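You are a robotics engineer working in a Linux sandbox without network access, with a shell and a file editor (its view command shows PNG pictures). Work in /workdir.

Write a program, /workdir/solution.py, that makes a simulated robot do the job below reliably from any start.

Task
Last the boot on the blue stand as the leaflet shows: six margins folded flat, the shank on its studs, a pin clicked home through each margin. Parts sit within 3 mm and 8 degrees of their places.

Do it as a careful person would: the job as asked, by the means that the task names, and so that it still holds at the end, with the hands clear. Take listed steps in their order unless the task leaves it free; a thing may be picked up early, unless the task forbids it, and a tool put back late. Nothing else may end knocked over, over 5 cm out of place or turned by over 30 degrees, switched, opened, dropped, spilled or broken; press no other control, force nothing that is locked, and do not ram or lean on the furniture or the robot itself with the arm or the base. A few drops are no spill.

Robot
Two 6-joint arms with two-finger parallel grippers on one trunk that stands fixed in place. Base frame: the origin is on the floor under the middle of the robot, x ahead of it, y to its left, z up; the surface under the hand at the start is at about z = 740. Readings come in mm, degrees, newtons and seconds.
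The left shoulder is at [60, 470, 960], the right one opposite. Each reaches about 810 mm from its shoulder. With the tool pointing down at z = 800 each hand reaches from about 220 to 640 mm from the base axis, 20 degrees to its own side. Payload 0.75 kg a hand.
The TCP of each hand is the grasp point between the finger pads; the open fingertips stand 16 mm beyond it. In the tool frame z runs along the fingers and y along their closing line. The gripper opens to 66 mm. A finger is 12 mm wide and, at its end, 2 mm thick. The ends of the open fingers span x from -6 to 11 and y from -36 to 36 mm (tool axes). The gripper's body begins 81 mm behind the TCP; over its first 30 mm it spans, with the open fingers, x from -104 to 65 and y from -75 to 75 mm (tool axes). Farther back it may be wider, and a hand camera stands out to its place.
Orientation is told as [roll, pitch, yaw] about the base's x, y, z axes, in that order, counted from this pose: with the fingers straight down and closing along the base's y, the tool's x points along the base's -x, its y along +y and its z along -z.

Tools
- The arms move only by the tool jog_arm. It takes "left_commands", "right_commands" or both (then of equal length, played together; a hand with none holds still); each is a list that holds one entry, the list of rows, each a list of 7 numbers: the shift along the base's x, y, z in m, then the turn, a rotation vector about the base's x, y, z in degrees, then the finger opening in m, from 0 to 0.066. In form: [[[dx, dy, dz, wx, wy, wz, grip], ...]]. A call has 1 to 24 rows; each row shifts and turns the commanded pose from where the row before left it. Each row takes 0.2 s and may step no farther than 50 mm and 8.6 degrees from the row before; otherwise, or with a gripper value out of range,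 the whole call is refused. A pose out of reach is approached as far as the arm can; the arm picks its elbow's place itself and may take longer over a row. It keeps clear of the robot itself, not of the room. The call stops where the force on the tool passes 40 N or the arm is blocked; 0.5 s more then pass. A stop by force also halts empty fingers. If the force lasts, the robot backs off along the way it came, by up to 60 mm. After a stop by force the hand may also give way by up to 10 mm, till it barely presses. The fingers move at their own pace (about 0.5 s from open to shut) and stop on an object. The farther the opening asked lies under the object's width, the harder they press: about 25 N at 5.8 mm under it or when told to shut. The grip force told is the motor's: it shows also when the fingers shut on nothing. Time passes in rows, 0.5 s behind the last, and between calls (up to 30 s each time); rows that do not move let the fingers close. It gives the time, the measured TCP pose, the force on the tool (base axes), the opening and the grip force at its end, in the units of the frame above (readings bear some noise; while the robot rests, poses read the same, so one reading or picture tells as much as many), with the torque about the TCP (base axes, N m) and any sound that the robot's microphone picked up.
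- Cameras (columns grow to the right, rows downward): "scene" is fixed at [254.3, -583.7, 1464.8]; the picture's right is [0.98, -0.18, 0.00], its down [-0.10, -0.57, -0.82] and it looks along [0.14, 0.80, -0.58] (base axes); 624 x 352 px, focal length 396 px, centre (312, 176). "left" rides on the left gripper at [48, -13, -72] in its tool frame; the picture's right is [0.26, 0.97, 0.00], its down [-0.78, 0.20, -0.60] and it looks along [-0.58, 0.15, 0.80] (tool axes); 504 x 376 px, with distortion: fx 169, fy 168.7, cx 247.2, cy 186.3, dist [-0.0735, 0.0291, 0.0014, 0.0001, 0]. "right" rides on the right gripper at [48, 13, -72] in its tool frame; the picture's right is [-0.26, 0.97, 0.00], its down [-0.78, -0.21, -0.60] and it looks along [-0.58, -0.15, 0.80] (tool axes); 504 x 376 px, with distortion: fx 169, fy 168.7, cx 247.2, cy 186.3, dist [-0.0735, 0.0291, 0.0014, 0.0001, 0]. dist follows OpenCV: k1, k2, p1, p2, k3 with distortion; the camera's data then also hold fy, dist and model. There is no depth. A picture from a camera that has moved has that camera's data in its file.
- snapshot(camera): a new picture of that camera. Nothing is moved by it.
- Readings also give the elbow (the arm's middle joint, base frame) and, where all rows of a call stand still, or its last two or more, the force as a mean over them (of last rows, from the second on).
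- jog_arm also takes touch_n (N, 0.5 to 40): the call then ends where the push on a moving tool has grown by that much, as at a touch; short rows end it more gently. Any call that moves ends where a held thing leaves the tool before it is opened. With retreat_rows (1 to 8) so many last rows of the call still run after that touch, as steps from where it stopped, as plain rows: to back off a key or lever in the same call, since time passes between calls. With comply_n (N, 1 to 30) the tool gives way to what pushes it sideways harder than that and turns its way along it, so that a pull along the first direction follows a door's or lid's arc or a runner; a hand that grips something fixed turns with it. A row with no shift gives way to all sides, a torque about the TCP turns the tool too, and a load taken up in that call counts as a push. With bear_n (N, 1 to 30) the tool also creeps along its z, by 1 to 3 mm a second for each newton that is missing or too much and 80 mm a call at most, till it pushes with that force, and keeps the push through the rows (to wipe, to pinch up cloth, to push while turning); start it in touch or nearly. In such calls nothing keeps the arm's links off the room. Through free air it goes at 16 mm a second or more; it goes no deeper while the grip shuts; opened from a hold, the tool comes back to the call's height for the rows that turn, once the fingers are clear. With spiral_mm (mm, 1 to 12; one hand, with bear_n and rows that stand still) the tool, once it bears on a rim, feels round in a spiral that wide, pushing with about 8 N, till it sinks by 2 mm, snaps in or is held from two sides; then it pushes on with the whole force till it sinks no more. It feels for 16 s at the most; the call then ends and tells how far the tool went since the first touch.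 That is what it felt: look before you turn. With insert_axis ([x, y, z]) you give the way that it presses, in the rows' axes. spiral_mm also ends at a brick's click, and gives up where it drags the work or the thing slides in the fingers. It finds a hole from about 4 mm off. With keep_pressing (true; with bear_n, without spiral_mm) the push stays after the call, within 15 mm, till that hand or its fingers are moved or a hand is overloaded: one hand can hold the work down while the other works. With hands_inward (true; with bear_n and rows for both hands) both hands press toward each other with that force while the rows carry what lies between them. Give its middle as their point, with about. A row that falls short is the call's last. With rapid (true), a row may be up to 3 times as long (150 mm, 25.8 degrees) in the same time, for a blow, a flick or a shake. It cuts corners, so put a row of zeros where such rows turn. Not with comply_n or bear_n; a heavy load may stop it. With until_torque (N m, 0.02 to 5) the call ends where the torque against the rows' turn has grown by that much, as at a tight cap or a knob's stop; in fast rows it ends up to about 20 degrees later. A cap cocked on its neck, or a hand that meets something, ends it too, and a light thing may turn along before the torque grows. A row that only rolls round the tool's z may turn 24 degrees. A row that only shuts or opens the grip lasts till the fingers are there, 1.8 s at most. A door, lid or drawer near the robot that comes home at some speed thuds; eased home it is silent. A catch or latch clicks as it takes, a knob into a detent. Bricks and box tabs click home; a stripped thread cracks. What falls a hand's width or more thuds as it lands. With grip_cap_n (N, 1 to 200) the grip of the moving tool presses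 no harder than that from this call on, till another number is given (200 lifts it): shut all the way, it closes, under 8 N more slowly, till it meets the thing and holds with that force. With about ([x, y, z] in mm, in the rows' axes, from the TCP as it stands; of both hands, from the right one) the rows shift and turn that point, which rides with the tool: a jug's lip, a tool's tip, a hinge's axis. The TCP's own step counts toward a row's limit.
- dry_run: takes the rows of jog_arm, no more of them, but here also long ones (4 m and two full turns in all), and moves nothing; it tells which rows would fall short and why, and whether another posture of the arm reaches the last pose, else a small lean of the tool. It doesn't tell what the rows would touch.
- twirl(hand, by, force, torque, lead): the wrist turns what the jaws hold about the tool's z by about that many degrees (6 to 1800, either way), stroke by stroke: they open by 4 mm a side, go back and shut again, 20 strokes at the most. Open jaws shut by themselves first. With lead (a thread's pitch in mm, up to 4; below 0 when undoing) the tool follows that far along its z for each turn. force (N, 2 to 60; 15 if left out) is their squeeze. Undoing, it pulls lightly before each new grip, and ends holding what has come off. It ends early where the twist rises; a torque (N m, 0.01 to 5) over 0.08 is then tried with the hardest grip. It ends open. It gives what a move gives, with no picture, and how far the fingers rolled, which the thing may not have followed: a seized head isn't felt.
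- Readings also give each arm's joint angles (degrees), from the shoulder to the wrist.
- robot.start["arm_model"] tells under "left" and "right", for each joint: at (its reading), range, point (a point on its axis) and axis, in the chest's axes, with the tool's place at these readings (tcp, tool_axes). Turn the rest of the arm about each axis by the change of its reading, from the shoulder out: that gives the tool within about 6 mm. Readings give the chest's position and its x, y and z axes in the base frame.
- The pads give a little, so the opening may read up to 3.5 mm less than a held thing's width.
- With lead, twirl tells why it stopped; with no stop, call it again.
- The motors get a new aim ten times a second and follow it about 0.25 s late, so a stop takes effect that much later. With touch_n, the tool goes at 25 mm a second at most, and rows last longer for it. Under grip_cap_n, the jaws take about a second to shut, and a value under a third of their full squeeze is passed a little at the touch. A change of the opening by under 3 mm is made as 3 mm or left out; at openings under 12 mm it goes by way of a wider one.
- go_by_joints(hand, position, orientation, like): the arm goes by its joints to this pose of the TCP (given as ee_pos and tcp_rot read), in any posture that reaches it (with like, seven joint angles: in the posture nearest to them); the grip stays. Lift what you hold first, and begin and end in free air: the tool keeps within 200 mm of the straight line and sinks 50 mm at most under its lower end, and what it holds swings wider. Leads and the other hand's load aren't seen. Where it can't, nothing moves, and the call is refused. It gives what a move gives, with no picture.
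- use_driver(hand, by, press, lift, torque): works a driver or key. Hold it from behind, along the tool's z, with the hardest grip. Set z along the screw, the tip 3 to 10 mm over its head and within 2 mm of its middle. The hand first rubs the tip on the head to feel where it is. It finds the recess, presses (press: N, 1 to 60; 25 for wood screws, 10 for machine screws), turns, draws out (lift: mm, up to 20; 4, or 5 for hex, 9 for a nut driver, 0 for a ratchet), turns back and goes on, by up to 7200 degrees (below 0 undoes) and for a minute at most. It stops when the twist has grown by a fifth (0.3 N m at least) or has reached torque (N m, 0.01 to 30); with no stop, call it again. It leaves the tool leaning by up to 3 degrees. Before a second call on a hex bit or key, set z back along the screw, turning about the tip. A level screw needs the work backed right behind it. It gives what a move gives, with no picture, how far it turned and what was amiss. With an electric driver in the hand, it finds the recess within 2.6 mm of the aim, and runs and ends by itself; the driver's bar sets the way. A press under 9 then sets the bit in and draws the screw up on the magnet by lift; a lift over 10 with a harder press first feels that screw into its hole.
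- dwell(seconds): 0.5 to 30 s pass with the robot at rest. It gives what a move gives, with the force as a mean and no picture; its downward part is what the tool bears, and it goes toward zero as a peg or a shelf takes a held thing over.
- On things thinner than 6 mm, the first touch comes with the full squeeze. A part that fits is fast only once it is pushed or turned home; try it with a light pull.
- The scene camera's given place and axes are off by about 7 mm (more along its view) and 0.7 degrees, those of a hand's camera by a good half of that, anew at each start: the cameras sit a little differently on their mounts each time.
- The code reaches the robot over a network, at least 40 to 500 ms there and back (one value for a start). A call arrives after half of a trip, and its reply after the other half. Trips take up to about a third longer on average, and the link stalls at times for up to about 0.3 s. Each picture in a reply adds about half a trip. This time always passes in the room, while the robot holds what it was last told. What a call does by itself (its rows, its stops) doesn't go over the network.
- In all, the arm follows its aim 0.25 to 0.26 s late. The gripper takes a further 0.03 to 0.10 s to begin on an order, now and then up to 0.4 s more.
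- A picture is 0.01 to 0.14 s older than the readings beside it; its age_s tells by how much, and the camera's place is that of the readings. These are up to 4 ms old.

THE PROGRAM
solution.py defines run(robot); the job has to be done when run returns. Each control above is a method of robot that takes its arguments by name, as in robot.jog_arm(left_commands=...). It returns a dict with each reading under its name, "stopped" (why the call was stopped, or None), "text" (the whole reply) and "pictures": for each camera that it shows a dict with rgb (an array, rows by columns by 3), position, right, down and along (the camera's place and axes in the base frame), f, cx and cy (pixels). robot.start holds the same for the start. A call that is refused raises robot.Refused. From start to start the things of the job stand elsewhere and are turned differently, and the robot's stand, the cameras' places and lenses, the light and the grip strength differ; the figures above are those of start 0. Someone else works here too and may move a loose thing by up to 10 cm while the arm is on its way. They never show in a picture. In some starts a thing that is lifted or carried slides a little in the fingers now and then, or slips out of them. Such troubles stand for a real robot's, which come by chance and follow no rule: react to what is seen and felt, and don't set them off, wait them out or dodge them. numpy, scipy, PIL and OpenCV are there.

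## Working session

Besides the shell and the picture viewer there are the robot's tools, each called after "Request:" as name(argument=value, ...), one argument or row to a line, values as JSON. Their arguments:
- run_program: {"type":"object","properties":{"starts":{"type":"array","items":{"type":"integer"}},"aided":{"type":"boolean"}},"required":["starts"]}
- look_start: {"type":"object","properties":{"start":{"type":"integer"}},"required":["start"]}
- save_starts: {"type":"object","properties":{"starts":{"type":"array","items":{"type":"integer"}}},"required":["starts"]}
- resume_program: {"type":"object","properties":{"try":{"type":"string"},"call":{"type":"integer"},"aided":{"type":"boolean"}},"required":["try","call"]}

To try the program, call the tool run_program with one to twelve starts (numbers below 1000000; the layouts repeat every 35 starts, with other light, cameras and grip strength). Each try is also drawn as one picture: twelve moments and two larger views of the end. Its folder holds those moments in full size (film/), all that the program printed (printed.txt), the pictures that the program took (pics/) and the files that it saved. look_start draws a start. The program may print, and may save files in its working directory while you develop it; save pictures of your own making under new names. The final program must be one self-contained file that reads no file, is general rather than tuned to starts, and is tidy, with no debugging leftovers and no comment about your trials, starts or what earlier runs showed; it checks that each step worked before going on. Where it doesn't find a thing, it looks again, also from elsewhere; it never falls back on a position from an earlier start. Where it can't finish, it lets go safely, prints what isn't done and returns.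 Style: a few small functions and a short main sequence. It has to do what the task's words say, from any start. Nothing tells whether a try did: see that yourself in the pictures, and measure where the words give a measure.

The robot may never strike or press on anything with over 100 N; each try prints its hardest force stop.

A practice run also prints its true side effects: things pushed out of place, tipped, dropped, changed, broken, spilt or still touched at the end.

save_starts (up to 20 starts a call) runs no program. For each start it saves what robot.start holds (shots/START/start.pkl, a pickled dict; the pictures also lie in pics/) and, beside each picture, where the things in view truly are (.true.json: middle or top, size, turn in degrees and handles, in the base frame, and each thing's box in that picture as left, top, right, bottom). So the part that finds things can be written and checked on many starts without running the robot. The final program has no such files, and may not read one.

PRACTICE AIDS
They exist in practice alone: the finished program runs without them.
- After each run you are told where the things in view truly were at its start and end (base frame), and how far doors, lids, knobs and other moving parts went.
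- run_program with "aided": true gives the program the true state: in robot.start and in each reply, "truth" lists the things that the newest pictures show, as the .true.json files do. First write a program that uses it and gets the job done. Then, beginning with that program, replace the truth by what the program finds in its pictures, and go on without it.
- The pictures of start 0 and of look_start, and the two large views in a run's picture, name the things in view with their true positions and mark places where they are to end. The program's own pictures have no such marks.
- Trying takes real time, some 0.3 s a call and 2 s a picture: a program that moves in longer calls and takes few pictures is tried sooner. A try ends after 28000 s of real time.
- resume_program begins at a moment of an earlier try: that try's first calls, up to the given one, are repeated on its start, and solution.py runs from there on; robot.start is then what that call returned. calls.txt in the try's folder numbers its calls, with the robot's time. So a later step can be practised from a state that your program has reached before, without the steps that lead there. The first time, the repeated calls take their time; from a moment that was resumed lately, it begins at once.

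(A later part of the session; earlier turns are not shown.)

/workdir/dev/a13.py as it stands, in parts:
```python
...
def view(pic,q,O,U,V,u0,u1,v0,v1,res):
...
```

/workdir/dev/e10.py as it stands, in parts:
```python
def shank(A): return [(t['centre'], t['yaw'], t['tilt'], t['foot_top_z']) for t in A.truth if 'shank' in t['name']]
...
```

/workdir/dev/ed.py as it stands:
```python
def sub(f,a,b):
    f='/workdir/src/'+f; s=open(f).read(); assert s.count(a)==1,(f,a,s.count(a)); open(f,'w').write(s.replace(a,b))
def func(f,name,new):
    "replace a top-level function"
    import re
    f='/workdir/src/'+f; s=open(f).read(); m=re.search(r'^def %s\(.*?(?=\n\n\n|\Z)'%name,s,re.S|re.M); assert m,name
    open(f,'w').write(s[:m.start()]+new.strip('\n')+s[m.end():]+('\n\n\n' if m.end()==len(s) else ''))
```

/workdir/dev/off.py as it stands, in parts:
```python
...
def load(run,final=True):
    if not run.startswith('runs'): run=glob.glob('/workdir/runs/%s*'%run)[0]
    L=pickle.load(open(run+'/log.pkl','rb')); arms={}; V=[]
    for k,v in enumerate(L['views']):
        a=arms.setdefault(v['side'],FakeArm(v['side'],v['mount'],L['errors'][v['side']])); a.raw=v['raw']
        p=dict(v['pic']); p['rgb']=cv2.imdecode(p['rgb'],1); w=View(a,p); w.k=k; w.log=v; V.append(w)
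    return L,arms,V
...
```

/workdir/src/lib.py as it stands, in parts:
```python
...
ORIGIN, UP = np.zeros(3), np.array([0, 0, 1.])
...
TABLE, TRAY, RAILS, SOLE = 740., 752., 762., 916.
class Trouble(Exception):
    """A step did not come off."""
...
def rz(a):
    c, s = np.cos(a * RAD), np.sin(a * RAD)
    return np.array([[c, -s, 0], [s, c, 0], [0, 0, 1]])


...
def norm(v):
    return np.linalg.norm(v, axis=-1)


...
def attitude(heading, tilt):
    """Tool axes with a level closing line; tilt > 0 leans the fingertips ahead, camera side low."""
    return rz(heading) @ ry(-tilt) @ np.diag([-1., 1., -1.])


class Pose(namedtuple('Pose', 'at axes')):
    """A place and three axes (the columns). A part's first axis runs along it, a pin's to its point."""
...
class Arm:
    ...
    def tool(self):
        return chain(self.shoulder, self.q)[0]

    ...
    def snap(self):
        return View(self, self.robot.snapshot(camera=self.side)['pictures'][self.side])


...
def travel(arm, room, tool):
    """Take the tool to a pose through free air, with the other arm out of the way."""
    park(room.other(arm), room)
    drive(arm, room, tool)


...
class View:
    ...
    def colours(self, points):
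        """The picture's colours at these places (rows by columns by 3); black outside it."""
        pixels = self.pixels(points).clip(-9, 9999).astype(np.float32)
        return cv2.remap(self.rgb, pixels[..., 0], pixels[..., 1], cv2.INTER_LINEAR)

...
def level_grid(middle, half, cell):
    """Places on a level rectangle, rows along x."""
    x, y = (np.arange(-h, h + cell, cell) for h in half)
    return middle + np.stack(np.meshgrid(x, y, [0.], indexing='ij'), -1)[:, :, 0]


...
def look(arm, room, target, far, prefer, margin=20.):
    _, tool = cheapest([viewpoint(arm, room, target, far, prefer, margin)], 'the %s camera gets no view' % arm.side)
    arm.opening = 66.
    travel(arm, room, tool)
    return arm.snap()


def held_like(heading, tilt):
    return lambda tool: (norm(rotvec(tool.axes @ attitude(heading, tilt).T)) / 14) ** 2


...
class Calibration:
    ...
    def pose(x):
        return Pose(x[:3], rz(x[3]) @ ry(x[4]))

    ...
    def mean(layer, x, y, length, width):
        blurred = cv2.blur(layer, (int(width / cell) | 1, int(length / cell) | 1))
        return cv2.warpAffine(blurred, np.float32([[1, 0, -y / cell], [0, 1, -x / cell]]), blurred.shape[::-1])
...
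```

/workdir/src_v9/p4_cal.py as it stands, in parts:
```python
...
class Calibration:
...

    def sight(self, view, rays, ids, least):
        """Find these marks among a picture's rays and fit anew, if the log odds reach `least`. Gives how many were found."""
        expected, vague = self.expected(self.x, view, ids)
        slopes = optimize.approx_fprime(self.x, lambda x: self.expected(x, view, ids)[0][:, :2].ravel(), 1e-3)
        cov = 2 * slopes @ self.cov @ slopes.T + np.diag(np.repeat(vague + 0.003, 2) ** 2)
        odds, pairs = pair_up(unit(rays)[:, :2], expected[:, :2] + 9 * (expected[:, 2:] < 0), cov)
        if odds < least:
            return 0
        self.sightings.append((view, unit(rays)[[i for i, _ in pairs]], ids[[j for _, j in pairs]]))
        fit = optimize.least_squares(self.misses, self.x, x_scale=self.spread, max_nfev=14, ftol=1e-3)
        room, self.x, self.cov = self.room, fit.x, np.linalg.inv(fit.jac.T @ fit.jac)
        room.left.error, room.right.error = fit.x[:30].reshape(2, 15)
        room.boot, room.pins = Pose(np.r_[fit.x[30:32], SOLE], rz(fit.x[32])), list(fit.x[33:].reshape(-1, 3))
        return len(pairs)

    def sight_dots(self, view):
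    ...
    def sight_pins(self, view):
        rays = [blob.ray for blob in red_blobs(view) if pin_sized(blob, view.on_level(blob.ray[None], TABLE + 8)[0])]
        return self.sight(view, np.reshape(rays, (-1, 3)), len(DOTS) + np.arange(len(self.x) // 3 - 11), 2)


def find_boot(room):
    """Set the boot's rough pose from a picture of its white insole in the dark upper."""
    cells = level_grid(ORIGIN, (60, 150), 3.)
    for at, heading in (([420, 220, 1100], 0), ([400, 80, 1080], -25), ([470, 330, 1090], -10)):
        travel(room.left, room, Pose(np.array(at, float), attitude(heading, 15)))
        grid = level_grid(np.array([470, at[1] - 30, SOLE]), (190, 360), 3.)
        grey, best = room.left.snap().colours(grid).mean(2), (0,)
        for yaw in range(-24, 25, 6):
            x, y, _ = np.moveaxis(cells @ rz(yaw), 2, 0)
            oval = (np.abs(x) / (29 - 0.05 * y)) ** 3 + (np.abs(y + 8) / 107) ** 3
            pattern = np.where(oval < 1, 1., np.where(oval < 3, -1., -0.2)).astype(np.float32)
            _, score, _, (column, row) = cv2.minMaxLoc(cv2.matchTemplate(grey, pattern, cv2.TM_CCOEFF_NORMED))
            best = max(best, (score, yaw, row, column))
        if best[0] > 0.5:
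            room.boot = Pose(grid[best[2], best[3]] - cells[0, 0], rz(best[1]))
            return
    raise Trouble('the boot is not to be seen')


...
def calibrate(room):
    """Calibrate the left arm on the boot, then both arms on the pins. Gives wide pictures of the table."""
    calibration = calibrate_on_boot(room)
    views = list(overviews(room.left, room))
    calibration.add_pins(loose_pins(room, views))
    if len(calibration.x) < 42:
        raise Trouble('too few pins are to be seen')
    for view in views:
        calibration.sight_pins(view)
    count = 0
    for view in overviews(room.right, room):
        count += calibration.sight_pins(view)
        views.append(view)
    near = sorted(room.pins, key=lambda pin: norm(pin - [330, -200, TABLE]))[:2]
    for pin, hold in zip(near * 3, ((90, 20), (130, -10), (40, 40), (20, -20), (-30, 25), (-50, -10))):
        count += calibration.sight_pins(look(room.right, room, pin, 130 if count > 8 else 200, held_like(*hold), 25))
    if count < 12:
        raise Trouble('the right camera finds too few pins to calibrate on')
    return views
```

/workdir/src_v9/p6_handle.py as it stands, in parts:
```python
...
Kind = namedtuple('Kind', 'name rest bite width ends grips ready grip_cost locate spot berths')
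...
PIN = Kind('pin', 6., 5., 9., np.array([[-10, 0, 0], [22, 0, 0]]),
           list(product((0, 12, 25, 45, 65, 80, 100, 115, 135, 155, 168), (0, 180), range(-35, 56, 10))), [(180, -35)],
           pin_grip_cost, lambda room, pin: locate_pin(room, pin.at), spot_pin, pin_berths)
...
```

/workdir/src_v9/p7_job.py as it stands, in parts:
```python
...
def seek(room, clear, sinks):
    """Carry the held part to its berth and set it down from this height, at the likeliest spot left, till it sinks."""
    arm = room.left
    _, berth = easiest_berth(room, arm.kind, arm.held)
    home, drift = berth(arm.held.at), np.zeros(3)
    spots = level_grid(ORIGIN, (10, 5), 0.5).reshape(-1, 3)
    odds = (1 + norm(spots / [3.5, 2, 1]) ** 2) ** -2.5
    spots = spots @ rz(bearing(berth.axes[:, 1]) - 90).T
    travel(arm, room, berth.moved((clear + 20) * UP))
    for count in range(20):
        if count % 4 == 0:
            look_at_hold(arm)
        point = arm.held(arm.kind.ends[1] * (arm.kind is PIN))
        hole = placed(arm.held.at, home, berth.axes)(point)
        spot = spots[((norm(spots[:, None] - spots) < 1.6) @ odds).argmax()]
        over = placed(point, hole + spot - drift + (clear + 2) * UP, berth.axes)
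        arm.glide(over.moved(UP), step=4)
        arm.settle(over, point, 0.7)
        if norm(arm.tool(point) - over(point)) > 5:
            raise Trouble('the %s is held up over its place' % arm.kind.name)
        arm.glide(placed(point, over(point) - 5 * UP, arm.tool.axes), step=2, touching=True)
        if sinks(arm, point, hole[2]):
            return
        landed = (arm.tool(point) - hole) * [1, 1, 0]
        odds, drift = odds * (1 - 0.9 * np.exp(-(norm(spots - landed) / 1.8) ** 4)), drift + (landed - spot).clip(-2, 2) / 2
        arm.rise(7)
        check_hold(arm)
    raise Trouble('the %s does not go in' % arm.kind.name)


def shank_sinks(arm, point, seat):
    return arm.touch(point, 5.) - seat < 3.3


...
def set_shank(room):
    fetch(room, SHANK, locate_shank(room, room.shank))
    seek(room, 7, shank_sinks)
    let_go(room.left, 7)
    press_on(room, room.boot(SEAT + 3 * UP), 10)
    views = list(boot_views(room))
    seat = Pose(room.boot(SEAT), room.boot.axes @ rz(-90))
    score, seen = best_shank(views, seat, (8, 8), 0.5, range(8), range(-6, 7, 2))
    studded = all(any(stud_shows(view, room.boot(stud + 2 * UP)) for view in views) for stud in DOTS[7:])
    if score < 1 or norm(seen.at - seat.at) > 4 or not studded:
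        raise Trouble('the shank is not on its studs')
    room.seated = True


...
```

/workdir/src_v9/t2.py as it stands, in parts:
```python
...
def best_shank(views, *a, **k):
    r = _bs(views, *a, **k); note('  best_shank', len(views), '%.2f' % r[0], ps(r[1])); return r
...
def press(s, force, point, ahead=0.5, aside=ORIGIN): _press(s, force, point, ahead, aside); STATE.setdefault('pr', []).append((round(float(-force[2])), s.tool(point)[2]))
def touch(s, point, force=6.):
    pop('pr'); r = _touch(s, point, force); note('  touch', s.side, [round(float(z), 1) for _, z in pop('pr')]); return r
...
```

```bash
cd /workdir && cat src/p6_handle.py
```

```text
# ---------------------------------------------------------------- handling the parts

# rest: how high its middle lies over what bears it; bite: how far the fingertips reach below that; width: the least
# opening of a sound grip; ends: its outermost points; grips: the hand's headings against it and its tilts; ready: the
# grips to set it with.
Kind = namedtuple('Kind', 'name rest bite width ends grips ready grip_cost locate spot berths')
SEAT = np.array([0.35, 19.1, 2.])        # the shank's middle on its studs, told like the boot's boxes
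HOVER = 30 * UP                          # where the hand pauses over a grip
HOME = 13.                               # the height of a pin head's middle over the insole once it has clicked


def lean(held):
    """The angle from the tool's x to a held part's axis, towards the tool's z."""
    return bearing(held.axes[::2, 0])


def level_tilt(held):
    """The hand's tilt at which a held part is level."""
    return (80 - lean(held)) % 180 - 80


def pin_berths(room, held):
    """The tool poses that have the held pin home in the next hole."""
    home = room.boot(DOTS[next_hole(room)] + HOME * UP)
    if not 28 < lean(held) < 66:
        return []
    return [placed(held.at, home, attitude(heading, 90 - lean(held))) for heading in range(-90, 91, 15)]


def shank_berths(room, held):
    """The tool poses that have the held shank on its studs; none if the fingertips would meet the insole first."""
    yaw = bearing(room.boot.axes @ (DOTS[8] - DOTS[7]))
    tools = [placed(held.at, room.boot(SEAT), attitude(yaw + half, level_tilt(held))) for half in (0, 180)]
    return [tool for tool in tools if tool(corner(tool))[2] > SOLE - 2.5]


def next_hole(room):
    return next(k for k in (3, 4, 5, 0, 1, 2) if k not in room.pinned)


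def pin_grip_cost(pin, slant, tilt):
    return (((tilt - 12) / 45) ** 2 + min(12 * slant ** 2, 4) + 6 * (slant > 0.5) + 5 * (0.8 < slant < 0.95)
            + in_tray(pin) * (12 * (slant < 0.8) + (max(0, abs(tilt) - 25) / 3) ** 2))


def shank_grip_cost(shank, slant, tilt):
    """Off its rails, slanted fingers ride up over the shank's thin edge."""
    return ((tilt - 12) / 12) ** 2 + (25 if abs(shank.at[2] - RAILS) < 6 else 200) * slant ** 2


PIN = Kind('pin', 6., 5., 9., np.array([[-10, 0, 0], [22, 0, 0]]),
           list(product((0, 12, 25, 45, 65, 80, 100, 115, 135, 155, 168), (0, 180), range(-35, 56, 10))), [(180, -35)],
           pin_grip_cost, lambda room, pin: locate_pin(room, pin.at), spot_pin, pin_berths)
SHANK = Kind('shank', 2., 3.5, 9.5, np.array([[-48, 0, 0], [48, 0, 0]]),
             list(product((0, 15, 30, 150, 165), (0, 180), range(-10, 41, 5))), [(0, 15), (180, 15)],
             shank_grip_cost, locate_shank, spot_shank, shank_berths)


def upright(part):
    return abs(part.axes[2, 0]) > 0.8


def grip_pose(kind, part, skew, tilt):
    """The tool pose for a grip at this angle to a part: by its sides or, at about a right angle, by its ends.
    The fingertips reach well past a pin that stands."""
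    depth = (kind.bite + 2 * upright(part) - TIP_EDGE[0] * abs(np.sin(tilt * RAD))) / np.cos(tilt * RAD)
    endwise = abs(np.sin(skew * RAD) * part.axes[:2, 0] @ part.axes[:2, 0]) > 0.8
    axes = attitude(bearing(part.axes[:, 0]) + skew, tilt)
    return placed(TIP - depth * UP, part(kind.ends.mean(0) * endwise) + 4 * upright(part) * axes[:, 2] * [1, 1, 0], axes)


def gape(tool, part):
    """How far the fingers open for a grip."""
    return np.clip(10 + 38 * abs(part.axes[:, 0] @ tool.axes[:, 1]), 26, 44)


def in_hand(tool, part):
    """A part's pose in the tool frame once the pads have centred and squared it, unless they hold it by its ends."""
    local = tool.inverse() * part
    return local if abs(local.axes[1, 0]) > 0.9 else Pose(local.at * [1, 0, 1], ry(-bearing(local.axes[::2, 0])))


def easiest_berth(room, kind, held):
    distance = room.obstacles()
    return min(((strain(room.left, tool.moved(7 * UP), distance, 20), tool) for tool in kind.berths(room, held)),
               key=lambda option: option[0], default=(np.inf, None))


def grip_options(room, kind, part):
    """Cost, arm, tool pose, and whether the part can be set from that grip without being laid down again."""
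    distance, clear = room.obstacles(but=part.at), (1 + max(0, TABLE + kind.rest - part.at[2])) * UP
    grips = product(range(0, 180, 15), (0, 180), (-35, 35, 45, 55)) if upright(part) else kind.grips
    for (skew, half, tilt), arm in product(grips, room.arms):
        tool = grip_pose(kind, part, skew + half, tilt)
        opening = gape(tool, part)
        cost = strain(arm, tool.moved(clear), distance, opening) / 2
        if cost < np.inf:
            closing = np.linspace(opening, 20 if opening > 40 else 12, 4)[1:]
            cost += max(strain(arm, tool.moved(clear), distance, width) for width in closing) / 2
            cost += strain(arm, tool.moved(HOVER), distance, opening) / 2
            cost += kind.grip_cost(part, abs(part.axes[:, 0] @ tool.axes[:, 1]), tilt)
            cost += sum(6 for bad in room.mishaps if norm(bad.at - tool.at) < 20 and norm(rotvec(bad.axes @ tool.axes.T)) < 18)
            cost += 2 - 2 * unit(tool.axes[:2, 2]) @ unit((part.at - arm.shoulder)[:2]) if upright(part) else 0
            held = in_hand(tool, part)
            yield cost + 8 + (max(0, -35 - level_tilt(held), level_tilt(held) - 55) / 4) ** 2, arm, tool, False
            if arm is room.left and opening < 28:
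                yield cost + easiest_berth(room, kind, held)[0] / 2, arm, tool, True


def check_hold(arm):
    if arm.width < arm.kind.width:
        raise Trouble('the %s has slipped' % arm.kind.name)


def look_at_hold(arm):
    """Make sure that the part is still in the fingers, and see how far along it has slid."""
    check_hold(arm)
    part = arm.tool * arm.held
    slide = part.inverse()(arm.kind.spot(arm.snap(), part, part.axes).at)[0]
    arm.held = arm.held.moved(slide * arm.held.axes[:, 0])


def leverage(room, spot, pin):
    """The share of a push at this spot that keeps the block from tipping when the pin is pulled."""
    held, pulled = (np.r_[at[:2] + [52, 120], [52, 30] - at[:2]] for at in room.block.inverse()([spot, pin]))
    return (held / pulled.clip(1)).min()


def hold_block(arm, room, pin):
    """Press the block down with the shut fingers, near a pin and clear of the other hand."""
    distance, spots = room.obstacles(arm=room.other(arm)), room.block(level_grid(np.array([0, -86, 2]), (42, 28), 7.))
    tools = [placed(TIP, at, attitude(*hold)) for at in spots.reshape(-1, 3)
             if norm(at - pin) > 20 and leverage(room, at, pin) > 0.45
             for hold in product(range(-100, 101, 20), range(15, 66, 10))]
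    _, tool = cheapest(((strain(arm, tool, distance, 0) + strain(arm, tool.moved(HOVER), distance, 0)
                         + 6 / leverage(room, tool(TIP), pin) ** 2, tool) for tool in tools),
                       'the %s hand does not reach the block' % arm.side)
    arm.opening = 0.
    drive(arm, room, tool.moved(HOVER))
    arm.glide(tool.moved(3 * UP))
    if abs(arm.touch(corner(tool)) - RAILS) > 6:
        raise Trouble('the block is not where it was')
    arm.press(-27 * UP, corner(tool))


def pull_out(arm, room, pin):
    """Grip a pin that stands in the held-down block and pull steadily; let go if it stays or the block tips.
    Gives its new pose."""
    helper = room.other(arm)
    hold_block(helper, room, pin.at)
    arm.grip(0)
    held, level = arm.tool.inverse() * pin, helper.tool(TIP)[2]
    for force in np.linspace(10, 24, 24):
        arm.press(force * UP, held.at)
        helper.send([], hold=20)
        arm.send([], hold=1)
        tipped, risen = helper.tool(TIP)[2] > level + 4, arm.tool(held.at)[2] > pin.at[2] + 16
        if tipped or risen:
            break
    if tipped or not risen:
        arm.touch(held.at, 4.)
        let_go(arm)
    helper.rise(15)
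    return arm.tool * held


def take(arm, room, kind, part, tool):
    """Pick a part up after a last look at it; off the rails the fingertips feel for its height. False for a poor grip."""
    room.mishaps.append(tool)
    arm.opening = gape(tool, part)
    travel(arm, room, tool.moved(HOVER))
    seen = kind.spot(arm.snap(), part, tool.axes if upright(part) else rz(bearing(part.axes[:, 0])))
    tool, tip = tool.moved(seen.at - part.at), corner(tool)
    arm.glide(tool.moved(10 * UP))
    arm.settle(tool.moved(10 * UP))
    arm.glide(tool.moved(UP), step=3, touching=True)
    if abs(seen.at[2] - RAILS) > 6 and abs(seen.axes[2, 0]) < 0.1:
        seen = Pose(np.r_[seen.at[:2], arm.touch(tip) + kind.rest], seen.axes)
        arm.press(-2 * UP, tip, ahead=0.)
    else:
        arm.settle(tool, within=0.6)
    if room.block and upright(seen) and RAILS < seen.at[2] < RAILS + 30 and seen.axes[2, 0] < 0:
        seen = pull_out(arm, room, seen)
    elif arm.tool(tip)[2] < max(tool(tip)[2], TABLE) + 3.5:
        arm.grip(0)
    if arm.opening or arm.width < kind.width:
        arm.grip(gape(tool, part))
        arm.glide(arm.tool.moved(HOVER), step=8)
        return False
    arm.kind, arm.held = kind, in_hand(arm.tool, seen)
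    room.pins = [pin for pin in room.pins if norm(pin - part.at) > 14]
    arm.glide(arm.tool.moved(HOVER), step=8)
    check_hold(arm)
    room.mishaps.pop()
    return True


def let_go(arm, play=15):
    arm.relax()
    arm.grip(arm.width + play)
    arm.held = None
    arm.glide(arm.tool.moved(HOVER), step=8)


def laying_options(arm, room):
    """Cost and tool pose for laying the held part on a free spot, best a roomy one, where the left hand gets a good grip."""
    distance, kind, held = room.obstacles(), arm.kind, arm.held
    around = level_grid(kind.ends.mean(0), (kind.ends[1, 0] - kind.ends.mean(0)[0] + 26, 28), 14.).reshape(-1, 3)
    for x, y, heading, share in product(range(-150, 51, 33), range(-410, 81, 35), range(-180, 180, 20), (1, 0.75)):
        spot = room.boot([x, y, TABLE - SOLE + kind.rest])
        tool = placed(held.at, spot, attitude(heading, np.clip(level_tilt(held), -38, 58)))
        tool = tool.moved(max(0, TABLE - tool(corner(tool))[2]) * UP)
        part = Pose(spot, rz(bearing(tool.axes @ held.axes[:, 0])))
        within_reach = max(stretch(arm, tool), stretch(room.left, tool) - 130) < 590
        if within_reach and distance(part(around * share)).min() > kind.rest - 0.1:
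            onward = min(strain(room.left, grip_pose(kind, part, *grip).moved(UP), distance, 26) for grip in kind.ready)
            aside = max(room.overhang(end) for end in part(around)) / 10 + ((y + 150) / 200) ** 2 + 60 * (1 - share)
            yield min(onward, 200) + aside + strain(arm, tool.moved(2 * UP), distance, 26), tool


def lay_down(arm, room):
    """Lay the held part on the table. Gives its pose there."""
    _, tool = cheapest(laying_options(arm, room), 'there is no free spot on the table')
    travel(arm, room, tool.moved(HOVER))
    arm.glide(tool.moved(3 * UP))
    arm.touch(TIP, 4.)
    at = arm.tool * arm.held
    part = Pose(np.r_[at.at[:2], TABLE + arm.kind.rest], rz(bearing(at.axes[:, 0])))
    let_go(arm)
    if arm.kind is PIN:
        room.pins.append(part.at)
    return part


def fetch(room, kind, part):
    """Get a part into the left hand so that it can be set, by way of the table if need be."""
    for _ in range(5):
        _, arm, tool, ready = cheapest(grip_options(room, kind, part), 'no hand gets a grip on the %s' % kind.name)
        if take(arm, room, kind, part, tool):
            if ready and arm.width < 15 and easiest_berth(room, kind, arm.held)[0] < np.inf:
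                return
            part = lay_down(arm, room)
        part = kind.locate(room, part)
    raise Trouble('the left hand gets no good grip on the %s' % kind.name)


# ---------------------------------------------------------------- raking in pins that lie out of reach

REACH = 685.      # how far from its shoulder, seen from above, the right hand grips a pin with ease


def beyond_reach(room, at):
    return norm((at - room.right.shoulder)[:2]) - REACH


def far_pins(room):
    """The pins on the table behind the boot that lie at the end of the right hand's reach, or beyond it."""
    return [pin for pin in room.pins if pin[0] > room.boot.at[0] + 55 and pin[2] < TRAY and beyond_reach(room, pin) > -25]


def shift_block(room, way):
    """Push the block this far along itself: nearer by the wall of its tray, or back by its near side."""
    arm, distance, block = room.right, room.obstacles(), room.block
    options, wall = [], (-36, -8) if way < 0 else (-132, -13)
    for x, aside, tilt in product(range(-15, 16, 5), range(-60, 1, 10), range(15, 46, 5)):
        tool = placed(TIP, block([x, *wall]), attitude(bearing(-block.axes[:, 0]) + aside, tilt))
        options.append((strain(arm, tool, distance, 0) + (x / 5) ** 2 + (aside / 20) ** 2, tool))
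    _, tool = cheapest(options, 'the right hand does not reach the block')
    arm.opening = 0.
    travel(arm, room, tool.moved(HOVER))
    arm.glide(tool.moved(10 * UP))
    arm.settle(tool.moved(10 * UP))
    for gone in (0, way + 6 * np.sign(way), way - 2 * np.sign(way)):
        arm.glide(tool.moved(gone * block.axes[:, 1]), step=3, touching=True)
    room.block = block.moved(way * block.axes[:, 1])
    arm.rise()


def take_rake(room):
    """Grip the shank by one end, so aslant that it will hang from the outstretched hand. Gives the pose of that grip."""
    arm, shank, distance = room.right, locate_shank(room, room.shank), room.obstacles()
    tools = [grip_pose(SHANK, shank, half, -42).moved(39 * rz(half) @ shank.axes[:, 0] - 3 * UP) for half in (0, 180)]
    _, tool = cheapest(((strain(arm, tool.moved(6 * UP), distance, 26), tool) for tool in tools),
                       'the shank cannot serve as a rake')
    if not take(arm, room, SHANK, shank, tool):
        raise Trouble('the right hand gets no grip on the end of the shank')
    return shank * arm.held.inverse()


def stroke_options(room, pin, end):
    """Cost, the tool pose that has the rake's end on the table behind a pin, and the pull from there."""
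    arm, distance, floor = room.right, room.obstacles(but=pin), np.r_[pin[:2], TABLE + 2]

    def outcome(pull):
        track = np.linspace(floor, floor + pull, 6)[:, None] + level_grid(ORIGIN, (18, 18), 6.).reshape(-1, 3)
        crowded = np.mean(distance(track.reshape(-1, 3)).reshape(6, -1) < 1.9, 1)
        return 150 * crowded.mean() + 60 * crowded[-1] + max(0, beyond_reach(room, pin + pull)) / 4 + norm(pull) / 100
    for way in (-rz(angle)[:, 0] for angle in range(20, 111, 5)):
        pull = min((way * length for length in range(40, 111, 10)), key=outcome)
        worth = outcome(pull)
        for aside, tilt, behind in product(range(-30, 31, 10), (60, 64, 68, 72), (24, 18, 14, 11, 8)):
            tool = placed(end, floor - behind * way, attitude(bearing(-way) + aside, tilt))
            cost = strain(arm, tool, distance, 12) + strain(arm, tool.moved(pull + behind * way), distance, 12) / 2
            cost += (aside / 12) ** 2 + ((tilt - 60) / 6) ** 2 + ((24 - behind) / 4) ** 2
            yield cost + worth, tool, pull + behind * way


def rake(room, pin):
    """Draw a pin nearer with three strokes side by side, as far as there is room and the rake stays firm in the grip."""
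    arm, distance = room.right, room.obstacles(but=pin)
    end = max(arm.held(SHANK.ends), key=lambda point: point[2])
    _, tool, pull = cheapest(stroke_options(room, pin, end), 'the rake does not reach the pin')
    travel(arm, room, tool.moved(HOVER + pull / 3))
    for aside in (0, 12, -12):
        start = tool.moved(aside * np.cross(UP, unit(pull)))
        clear = distance(np.linspace(start(end), tool(end) + pull, 12)).min() > 1.9
        if aside == 0 or clear and joints_for(arm.shoulder, start) is not None:
            arm.glide(start.moved(22 * UP))
            arm.settle(start.moved(22 * UP), end, 1.)
            arm.glide(start.moved(2 * UP), step=3, touching=True)
            sunk = TABLE - arm.touch(end, 3.)
            arm.relax()
            arm.glide(tool.moved(pull - min(sunk, 6) * UP), step=3, touching=True)
            arm.rise(22)
            check_hold(arm)
            if sunk > 6:
                return


def put_back(room, grip):
    """Set the held part down where it was taken."""
    arm = room.right
    travel(arm, room, grip.moved(HOVER))
    arm.glide(grip.moved(8 * UP))
    arm.settle(grip.moved(8 * UP))
    arm.glide(grip.moved(UP), step=3, touching=True)
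    let_go(arm)


def gather(room):
    """Lay the far pins nearer, while the shank is still free to rake in those that no hand gets.
    A block that leaves no room within reach behind it is first drawn a little nearer."""
    while room.gatherings < 12 and far_pins(room):
        room.gatherings += 1
        pin = locate_pin(room, far_pins(room)[0])
        cost, arm, tool, _ = min(grip_options(room, PIN, pin), key=lambda option: option[0], default=[np.inf] * 4)
        if cost < 30:
            if take(arm, room, PIN, pin, tool):
                lay_down(arm, room)
            continue
        if room.block and not room.block_home and beyond_reach(room, room.block([0, 30, 0])) > -35:
            room.block_home = room.block
            shift_block(room, -30)
        else:
            grip = take_rake(room)
            rake(room, pin.at)
            put_back(room, grip)
        look_round(room)


def return_block(room):
    """Push the block back to the place that it was drawn from."""
    for _ in range(3):
        look_round(room)
        way = room.block.inverse()(room.block_home.at)[1]
        if way < 12:
            return
        shift_block(room, way)
    raise Trouble('the block is not back in its place')
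```

```bash
cd /workdir && cat dev/e_a.py; python - <<'E'
import glob,re,collections
W=collections.defaultdict(list)
for f in sorted(glob.glob('runs/0[2-4]*/printed.txt')):
    last=None
    for l in open(f):
        if 'spot_shank' in l: last='s'
        elif 'spot_pin' in l: last='p'
        m=re.search(r'take (\w+) h(-?\d+) t(-?\d+) w([\d.]+)',l)
        if m and last=='s':
            W[(m[1],'rake' if int(m[3])<-30 else 'set')].append((float(m[4]),f.split('/')[1]))
for k,v in W.items():
    v.sort(); print(k,len(v),v[:12],v[-4:])
E
cat dev/g4.py dev/g6.py
```

```text
from ed import *
sub('p4_cal.py','''    """Set the boot's rough pose from a picture of its white insole in the dark upper."""
    cells = level_grid(ORIGIN, (60, 150), 3.)
''','''    """Set the boot's rough pose from its white insole in the dark upper, in a picture that shows all of it."""
    cells = level_grid(ORIGIN, (60, 150), 3.)
''')
('left', 'set') 130 [(10.5, '046_start1040'), (10.6, '021_start62'), (11.5, '021_start62'), (11.5, '022_start42'), (11.6, '030_start93'), (11.6, '043_start1031'), (11.6, '047_start1031'), (11.7, '021_start36'), (11.7, '028_start76'), (11.7, '030_start100'), (11.7, '030_start103'), (11.7, '037_start193')] [(12.1, '039_start711'), (12.1, '043_start711'), (12.1, '044_start711'), (12.1, '047_start711')]
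('right', 'set') 80 [(11.6, '038_start613'), (11.6, '038_start613'), (11.7, '028_start76'), (11.7, '030_start100'), (11.7, '030_start103'), (11.7, '037_start577'), (11.7, '038_start647'), (11.7, '038_start657'), (11.8, '020_start52'), (11.8, '020_start67'), (11.8, '021_start62'), (11.8, '028_start75')] [(12.1, '043_start711'), (12.1, '044_start711'), (12.1, '047_start711'), (12.6, '030_start88')]
('right', 'rake') 70 [(11.7, '038_start647'), (11.8, '033_start124'), (11.8, '035_start194'), (11.8, '035_start238'), (11.8, '035_start297'), (11.8, '035_start332'), (11.8, '036_start264'), (11.8, '036_start402'), (11.8, '037_start542'), (11.8, '038_start682'), (11.8, '038_start717'), (11.9, '032_start72')] [(12.3, '032_start87'), (12.3, '035_start262'), (12.3, '036_start507'), (12.5, '037_start612')]
from off import *
L,arms,V=load('046_start1049')
cells = level_grid(ORIGIN, (60, 150), 3.)
def fb(v):
    e=v.arm.error; v.arm.error=np.zeros(15)
    at=[420,220,1100]
    grid = level_grid(np.array([470, at[1] - 30, SOLE]), (190, 360), 3.)
    grey, best = v.colours(grid).mean(2), (0,)
    for yaw in range(-24, 25, 6):
        x, y, _ = np.moveaxis(cells @ rz(yaw), 2, 0)
        oval = (np.abs(x) / (29 - 0.05 * y)) ** 3 + (np.abs(y + 8) / 107) ** 3
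        pattern = np.where(oval < 1, 1., np.where(oval < 3, -1., -0.2)).astype(np.float32)
        _, score, _, (column, row) = cv2.minMaxLoc(cv2.matchTemplate(grey, pattern, cv2.TM_CCOEFF_NORMED))
        best = max(best, (score, yaw, row, column))
    v.arm.error=e
    return best[0], grid[best[2], best[3]] - cells[0, 0], best[1], grey
r=fb(V[0]); print(r[:3])
sheet([tag(V[0]),tag(V[1]),tag(V[2]),tag(V[3]),np.dstack([cv2.resize(r[3],None,fx=2,fy=2)]*3)],3)
for d in sorted(glob.glob('/workdir/runs/03[789]*')+glob.glob('/workdir/runs/04*')):
    try: L,arms,V=load(d.split('/')[-1])
    except Exception: continue
    T=[t for v in L['views'] for t in (v['truth'] or []) if t['name']=='near waist margin' and t.get('now',0)>60]
    if not T: continue
    true=np.array(T[0]['centre'][:2])+[33,1]
    r=fb(V[0]); print(d[-14:], true, '%.2f'%r[0], r[1][:2]-true, r[2])
from off import *
import json
def cover(views, boot):
    out=[]
    for side in (-4.5,4.5):
        pts=boot(SEAT+np.array([[[side,y,0] for y in np.arange(-42,43,4.)]]))
        white=boot(np.array([[[x,y,0] for x in (-8,8) for y in (-88,-80)]]))
        r=[]
        for v in views:
            g=v.colours(pts).mean(2)[0]; w=np.median(v.colours(white).mean(2)); r.append((np.median(g),w))
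        r=np.array(r); out.append(r[:,0]/r[:,1].max())
    return np.array(out)
def judge(views,boot):
    seat = Pose(boot(SEAT), boot.axes @ rz(-90))
    score, seen = best_shank(views, seat, (8, 8), 0.5, range(8), range(-6, 7, 2))
    s2, _ = best_shank(views, seat, (2, 1.5), 0.5, range(2), range(-2, 3, 2))
    return '%.2f %.2f'%(score,s2), seat.inverse()(seen.at).round(1), cover(views,boot).ravel()
if __name__=='__main__':
  for d in sorted(glob.glob('/workdir/runs/03[3-9]*')+glob.glob('/workdir/runs/04*')):
    try: L,arms,V=load(d.split('/')[-1])
    except Exception: continue
    if 'boot' not in L: continue
    boot=Pose(*L['boot'])
    ks=[v.k for v in V if v.log['by']=='look<boot_views']
    for k in ks:
        if V[k-1].log['by'].startswith('look_at_hold') and k+2<len(V):
            S=[t for j in range(3) for t in V[k+j].log['truth'] or [] if 'shank' in t['name']]
            before=[t for t in V[k-1].log['truth'] or [] if 'shank' in t['name']]
            if S and before and before[0]['centre'][2]>921: print(d[-14:],k,*judge(V[k:k+3],boot),S[0]['centre'][2],S[0]['tilt'])
```

```bash
cd /workdir && python - <<'E'
import glob,pickle,numpy as np
out=[]
for f in sorted(glob.glob('runs/03*/log.pkl')+glob.glob('runs/04[0-6]*/log.pkl')):
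    try: L=pickle.load(open(f,'rb'))
    except Exception as e: continue
    for side in ('left','right'):
        cur=[]
        for m in L['moves']+[dict(side=side,opening=66,width=66,call=0)]:
            if m['side']!=side: continue
            if m['opening']==0: cur.append((m['width'],m['call']))
            else:
                if cur and 11.3<cur[0][0]<13 and len(cur)>4:
                    w=np.array(cur)[:,0]
                    if w.min()<11.3: out.append((f.split('/')[1],side,cur[0],w.min(),np.unique(w.round(1)).tolist()))
                cur=[]
for o in out: print(o)
E
```

```text
('033_start124', 'left', (11.8, 470), np.float64(7.7), [7.7, 11.8])
('033_start93', 'left', (11.8, 176), np.float64(7.6), [7.6, 11.8])
('035_start262', 'right', (11.7, 432), np.float64(10.5), [10.5, 11.7])
('036_start402', 'left', (11.7, 374), np.float64(0.0), [0.0, 10.2, 10.6, 10.7, 11.7])
('037_start542', 'left', (11.8, 343), np.float64(7.7), [7.7, 11.8])
('038_start648', 'right', (12.0, 160), np.float64(0.0), [0.0, 12.0])
('038_start648', 'right', (12.0, 232), np.float64(0.0), [0.0, 12.0])
```

```bash
cd /workdir/dev && timeout 550 python g4.py 2>&1 | awk '{print}' | sort -k4 | cut -c1-100 | awk 'NR<=200' | python -c "
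import sys,re
rows=[]
for l in sys.stdin:
    m=re.search(r'(\S*start\d+) \[\s*([-\d.]+)\s+([-\d.]+)\s*\] ([\d.]+) \[\s*([-\d.]+)\s+([-\d.]+)\s*\] (-?\d+)',l)
    if m: rows.append((float(m[4]),m[1],m[2],m[3],m[5],m[6],m[7]))
rows.sort()
print(len(rows))
for r in rows[:25]+rows[-3:]: print(r)
"
```

```text
63
(0.54, '/046_start1049', '413.', '25.', '23.', '18.', '24')
(0.56, 's/038_start632', '463.', '175.', '-12.', '3.', '6')
(0.58, 's/037_start193', '463.', '175.', '-24.', '6.', '6')
(0.58, 's/037_start247', '463.', '175.', '-3.', '-6.', '6')
(0.59, 's/038_start613', '463.', '175.', '-30.', '3.', '0')
(0.59, 's/038_start648', '463.', '175.', '-36.', '9.', '0')
(0.65, '/046_start1040', '413.', '225.', '-13.', '-5.', '0')
(0.65, '/047_start1040', '413.', '225.', '-13.', '-5.', '0')
(0.65, 's/037_start439', '513.', '225.', '4.', '-8.', '0')
(0.65, 's/037_start612', '513.', '225.', '13.', '1.', '0')
(0.65, 's/038_start653', '513.', '225.', '1.', '-2.', '0')
(0.65, 's/038_start717', '513.', '225.', '7.', '7.', '0')
(0.66, 's/038_start509', '513.', '225.', '10.', '1.', '0')
(0.66, 's/039_start707', '513.', '225.', '-11.', '-11.', '0')
(0.67, 's/037_start542', '513.', '225.', '10.', '1.', '0')
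(0.67, 's/039_start708', '463.', '175.', '6.', '-3.', '0')
(0.67, 's/039_start712', '413.', '225.', '-10.', '-2.', '0')
(0.68, 's/038_start639', '413.', '275.', '-4.', '-16.', '0')
(0.68, 's/038_start647', '513.', '225.', '10.', '1.', '0')
(0.68, 's/043_start117', '413.', '225.', '2.', '-8.', '0')
(0.68, 's/043_start639', '413.', '275.', '-4.', '-16.', '0')
(0.68, 's/044_start117', '413.', '225.', '2.', '-8.', '0')
(0.68, 's/044_start639', '413.', '275.', '-4.', '-16.', '0')
(0.68, 's/047_start639', '413.', '275.', '-4.', '-16.', '0')
(0.69, 's/038_start682', '513.', '225.', '7.', '1.', '0')
(0.76, 's/047_start385', '463.', '275.', '-18.', '2.', '0')
(0.77, 's/037_start379', '413.', '325.', '-4.', '3.', '-6')
(0.77, 's/038_start659', '413.', '325.', '-1.', '6.', '-6')
```

```bash
cd /workdir/dev && cat off.py && cat > e_b.py <<'E'
from ed import *
func('p4_cal.py','find_boot','''
def boot_in(view, middle):
    """The score and the rough pose of a white insole in a dark upper, where one fits this picture best."""
    cells, grid = level_grid(ORIGIN, (60, 150), 3.), level_grid(middle, (190, 360), 3.)
    grey, options = view.colours(grid).mean(2), []
    for yaw in range(-24, 25, 6):
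        x, y, _ = np.moveaxis(cells @ rz(yaw), 2, 0)
        oval = (np.abs(x) / (29 - 0.05 * y)) ** 3 + (np.abs(y + 8) / 107) ** 3
        pattern = np.where(oval < 1, 1., np.where(oval < 3, -1., -0.2)).astype(np.float32)
        _, score, _, (column, row) = cv2.minMaxLoc(cv2.matchTemplate(grey, pattern, cv2.TM_CCOEFF_NORMED))
        options.append((score, Pose(grid[row, column] - cells[0, 0], rz(yaw))))
    return max(options, key=lambda option: option[0])


def find_boot(room):
    """The boot's rough pose. Looks from elsewhere while it shows only faintly or in part."""
    found = []
    for at, heading in (([420, 220, 1100], 0), ([400, 80, 1080], -25), ([470, 330, 1090], -10)):
        travel(room.left, room, Pose(np.array(at, float), attitude(heading, 15)))
        found.append(boot_in(room.left.snap(), np.array([470, at[1] - 30, SOLE])))
        if found[-1][0] > 0.62:
            break
    score, boot = max(found, key=lambda option: option[0])
    if score < 0.5:
        raise Trouble('the boot is not to be seen')
    return boot
''')
sub('p4_cal.py','''        find_boot(room)
        calibration''','''        room.boot = find_boot(room)
        calibration''')
sub('p4_cal.py','''        fit = optimize.least_squares(self.misses, self.x, x_scale=self.spread, max_nfev=14, ftol=1e-3)
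        room, self.x, self.cov = self.room, fit.x, np.linalg.inv(fit.jac.T @ fit.jac)
        room.left.error, room.right.error = fit.x[:30].reshape(2, 15)
        room.boot, room.pins = Pose(np.r_[fit.x[30:32], SOLE], rz(fit.x[32])), list(fit.x[33:].reshape(-1, 3))
        return len(pairs)
''','''        self.refit()
        return len(pairs)
''')
sub('p4_cal.py','''    def sight(self, view, rays, ids, least):''','''    def refit(self):
        fit = optimize.least_squares(self.misses, self.x, x_scale=self.spread, max_nfev=14, ftol=1e-3)
        room, self.x, self.cov = self.room, fit.x, np.linalg.inv(fit.jac.T @ fit.jac)
        room.left.error, room.right.error = fit.x[:30].reshape(2, 15)
        room.boot, room.pins = Pose(np.r_[fit.x[30:32], SOLE], rz(fit.x[32])), list(fit.x[33:].reshape(-1, 3))

    def loosen(self):
        """Trust the first guesses at the boot and the pins less, once pictures tie them to the left arm."""
        self.spread[30:33], self.spread[33::3], self.spread[34::3] = (40, 40, 15), 40, 40
        self.refit()

    def sight(self, view, rays, ids, least):''')
sub('p4_cal.py','''        calibration.sight_pins(view)
    count = 0
''','''        calibration.sight_pins(view)
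    calibration.loosen()
    count = 0
''')
sub('p4_cal.py','''        count += calibration.sight_pins(look(room.right, room, pin, 130 if count > 8 else 200, held_like(*hold), 25))
''','''        far, margin = (130, 25) if count > 8 else (200, 45)
        count += calibration.sight_pins(look(room.right, room, pin, far, held_like(*hold), margin))
''')
# shank
sub('p7_job.py','''        if sinks(arm, point, hole[2]):
            return
        landed = (arm.tool(point) - hole) * [1, 1, 0]
''','''        sunk = sinks(arm, point, hole[2])
        landed = (arm.tool(point) - hole) * [1, 1, 0]
        if sunk and (arm.kind is PIN or caught(arm)):
            return
''')
sub('p7_job.py','''    return arm.touch(point, 5.) - seat < 3.3
''','''    return arm.touch(point, 5.) - seat < 3.8


def caught(arm):
    """Whether the studs hold the shank. On their tips it can be pushed to and fro."""
    along, places = arm.tool.axes @ arm.held.axes[:, 0], []
    for way in (1, -1, 1):
        arm.press(5 * way * along - 4 * UP, arm.held.at, ahead=1.)
        places.append(arm.tool(arm.held.at) @ along)
    return np.ptp(places) < 3
''')
sub('p7_job.py','''    score, seen = best_shank(views, seat, (8, 8), 0.5, range(8), range(-6, 7, 2))
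''','''    score, _ = best_shank(views, seat, (2.5, 2), 0.5, range(2), range(-2, 3, 2))
''')
sub('p7_job.py','''    if score < 1 or norm(seen.at - seat.at) > 4 or not studded:''','''    if score < 1.45 or not studded:''')
sub('p6_handle.py',"Kind('shank', 2., 3.5, 9.5,","Kind('shank', 2., 3.5, 11.,")
E
cat ../src/t6.py; python e_b.py && cd .. && ./mk.sh src/t2.py && echo built
```

```text
# offline helpers: rebuild views from a try's log
import sys,pickle,glob; sys.path.insert(0,'/workdir/src')
from lib import *
import lib
np.set_printoptions(precision=2, suppress=True, linewidth=190)
class FakeArm:
    def __init__(s,side,mount,error): s.side,s.mount,s.error=side,Pose(*mount),np.r_[error,np.zeros(15-len(error))]; s.raw=np.zeros(6); s.greys=[]
def load(run,final=True):
    if not run.startswith('runs'): run=glob.glob('/workdir/runs/%s*'%run)[0]
    L=pickle.load(open(run+'/log.pkl','rb')); arms={}; V=[]
    for k,v in enumerate(L['views']):
        a=arms.setdefault(v['side'],FakeArm(v['side'],v['mount'],L['errors'][v['side']])); a.raw=v['raw']
        p=dict(v['pic']); p['rgb']=cv2.imdecode(p['rgb'],1); w=View(a,p); w.k=k; w.log=v; V.append(w)
    return L,arms,V
def sheet(ims,cols,out='/workdir/v/a.png',scale=1):
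    ims=[cv2.resize(np.clip(i,0,255).astype(np.uint8),None,fx=scale,fy=scale,interpolation=cv2.INTER_CUBIC if scale>1 else cv2.INTER_AREA) for i in ims]
    h=max(i.shape[0] for i in ims); w=max(i.shape[1] for i in ims); M=np.zeros((-(-len(ims)//cols)*h,cols*w,3),np.uint8)
    for k,i in enumerate(ims): M[k//cols*h:k//cols*h+i.shape[0],k%cols*w:k%cols*w+i.shape[1]]=i
    cv2.imwrite(out,M[...,::-1])
def tag(v,t=None):
    im=v.rgb.clip(0,255).astype(np.uint8); cv2.putText(im,str(v.k if t is None else t),(4,22),0,.7,(255,255,0),2); return im


# experiment: does a to-and-fro push tell a seated shank from one on the stud tips?
def true_shank(arm):
    arm.snap(); T = [t for t in STATE['truth'] or [] if 'shank' in t['name']]
    return '%s z%.0f t%s' % (vk(), T[0]['centre'][2], T[0]['tilt']) if T else '-'
def trial(room):
    arm = room.left
    fetch(room, SHANK, locate_shank(room, room.shank))
    _, berth = easiest_berth(room, arm.kind, arm.held)
    home = berth(arm.held.at); along, across = room.boot.axes[:, 1], room.boot.axes[:, 0]
    travel(arm, room, berth.moved(27 * UP))
    look_at_hold(arm)
    note('EXP hold', att(berth), arm.held.at.round(1), 'corner %.1f' % (berth(corner(berth))[2] - SOLE))
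    for a, b in ((0, 0), (3, 0), (-3, 0), (0, 2.5), (0, -2.5), (1.5, 1.5), (-1.5, -1.5), (-1.5, 1.5), (1.5, -1.5), (0, 0)):
        point = arm.held.at
        over = placed(point, home + a * along + b * across + 9 * UP, berth.axes)
        arm.glide(over.moved(UP), step=4); arm.settle(over, point, 0.7)
        arm.glide(placed(point, over(point) - 5 * UP, arm.tool.axes), step=2, touching=True)
        d = arm.touch(point, 5.) - home[2]
        t0 = true_shank(arm); at = [arm.tool(point) - home]
        for s in (1, -1, 1):
            arm.press(5 * s * along - 4 * UP, point, ahead=1.); at.append(arm.tool(point) - home)
        t1 = true_shank(arm)
        note('EXP', (a, b), 'd%.1f' % d, t0, '|', ' '.join('%.1f,%.1f,%.1f' % (p @ along, p @ across, p[2]) for p in at), '|', t1, 'w%.1f' % arm.width)
        arm.rise(7); check_hold(arm); look_at_hold(arm)
def main(robot):
    room = Room(robot)
    persist(prepare, room, attempts=3)
    persist(fold_side, room, [0, 1, 2]); persist(fold_side, room, [3, 4, 5]); room.folded = True
    LOG['boot'] = tuple(room.boot)
    trial(room)
run = guard(main)
built
```

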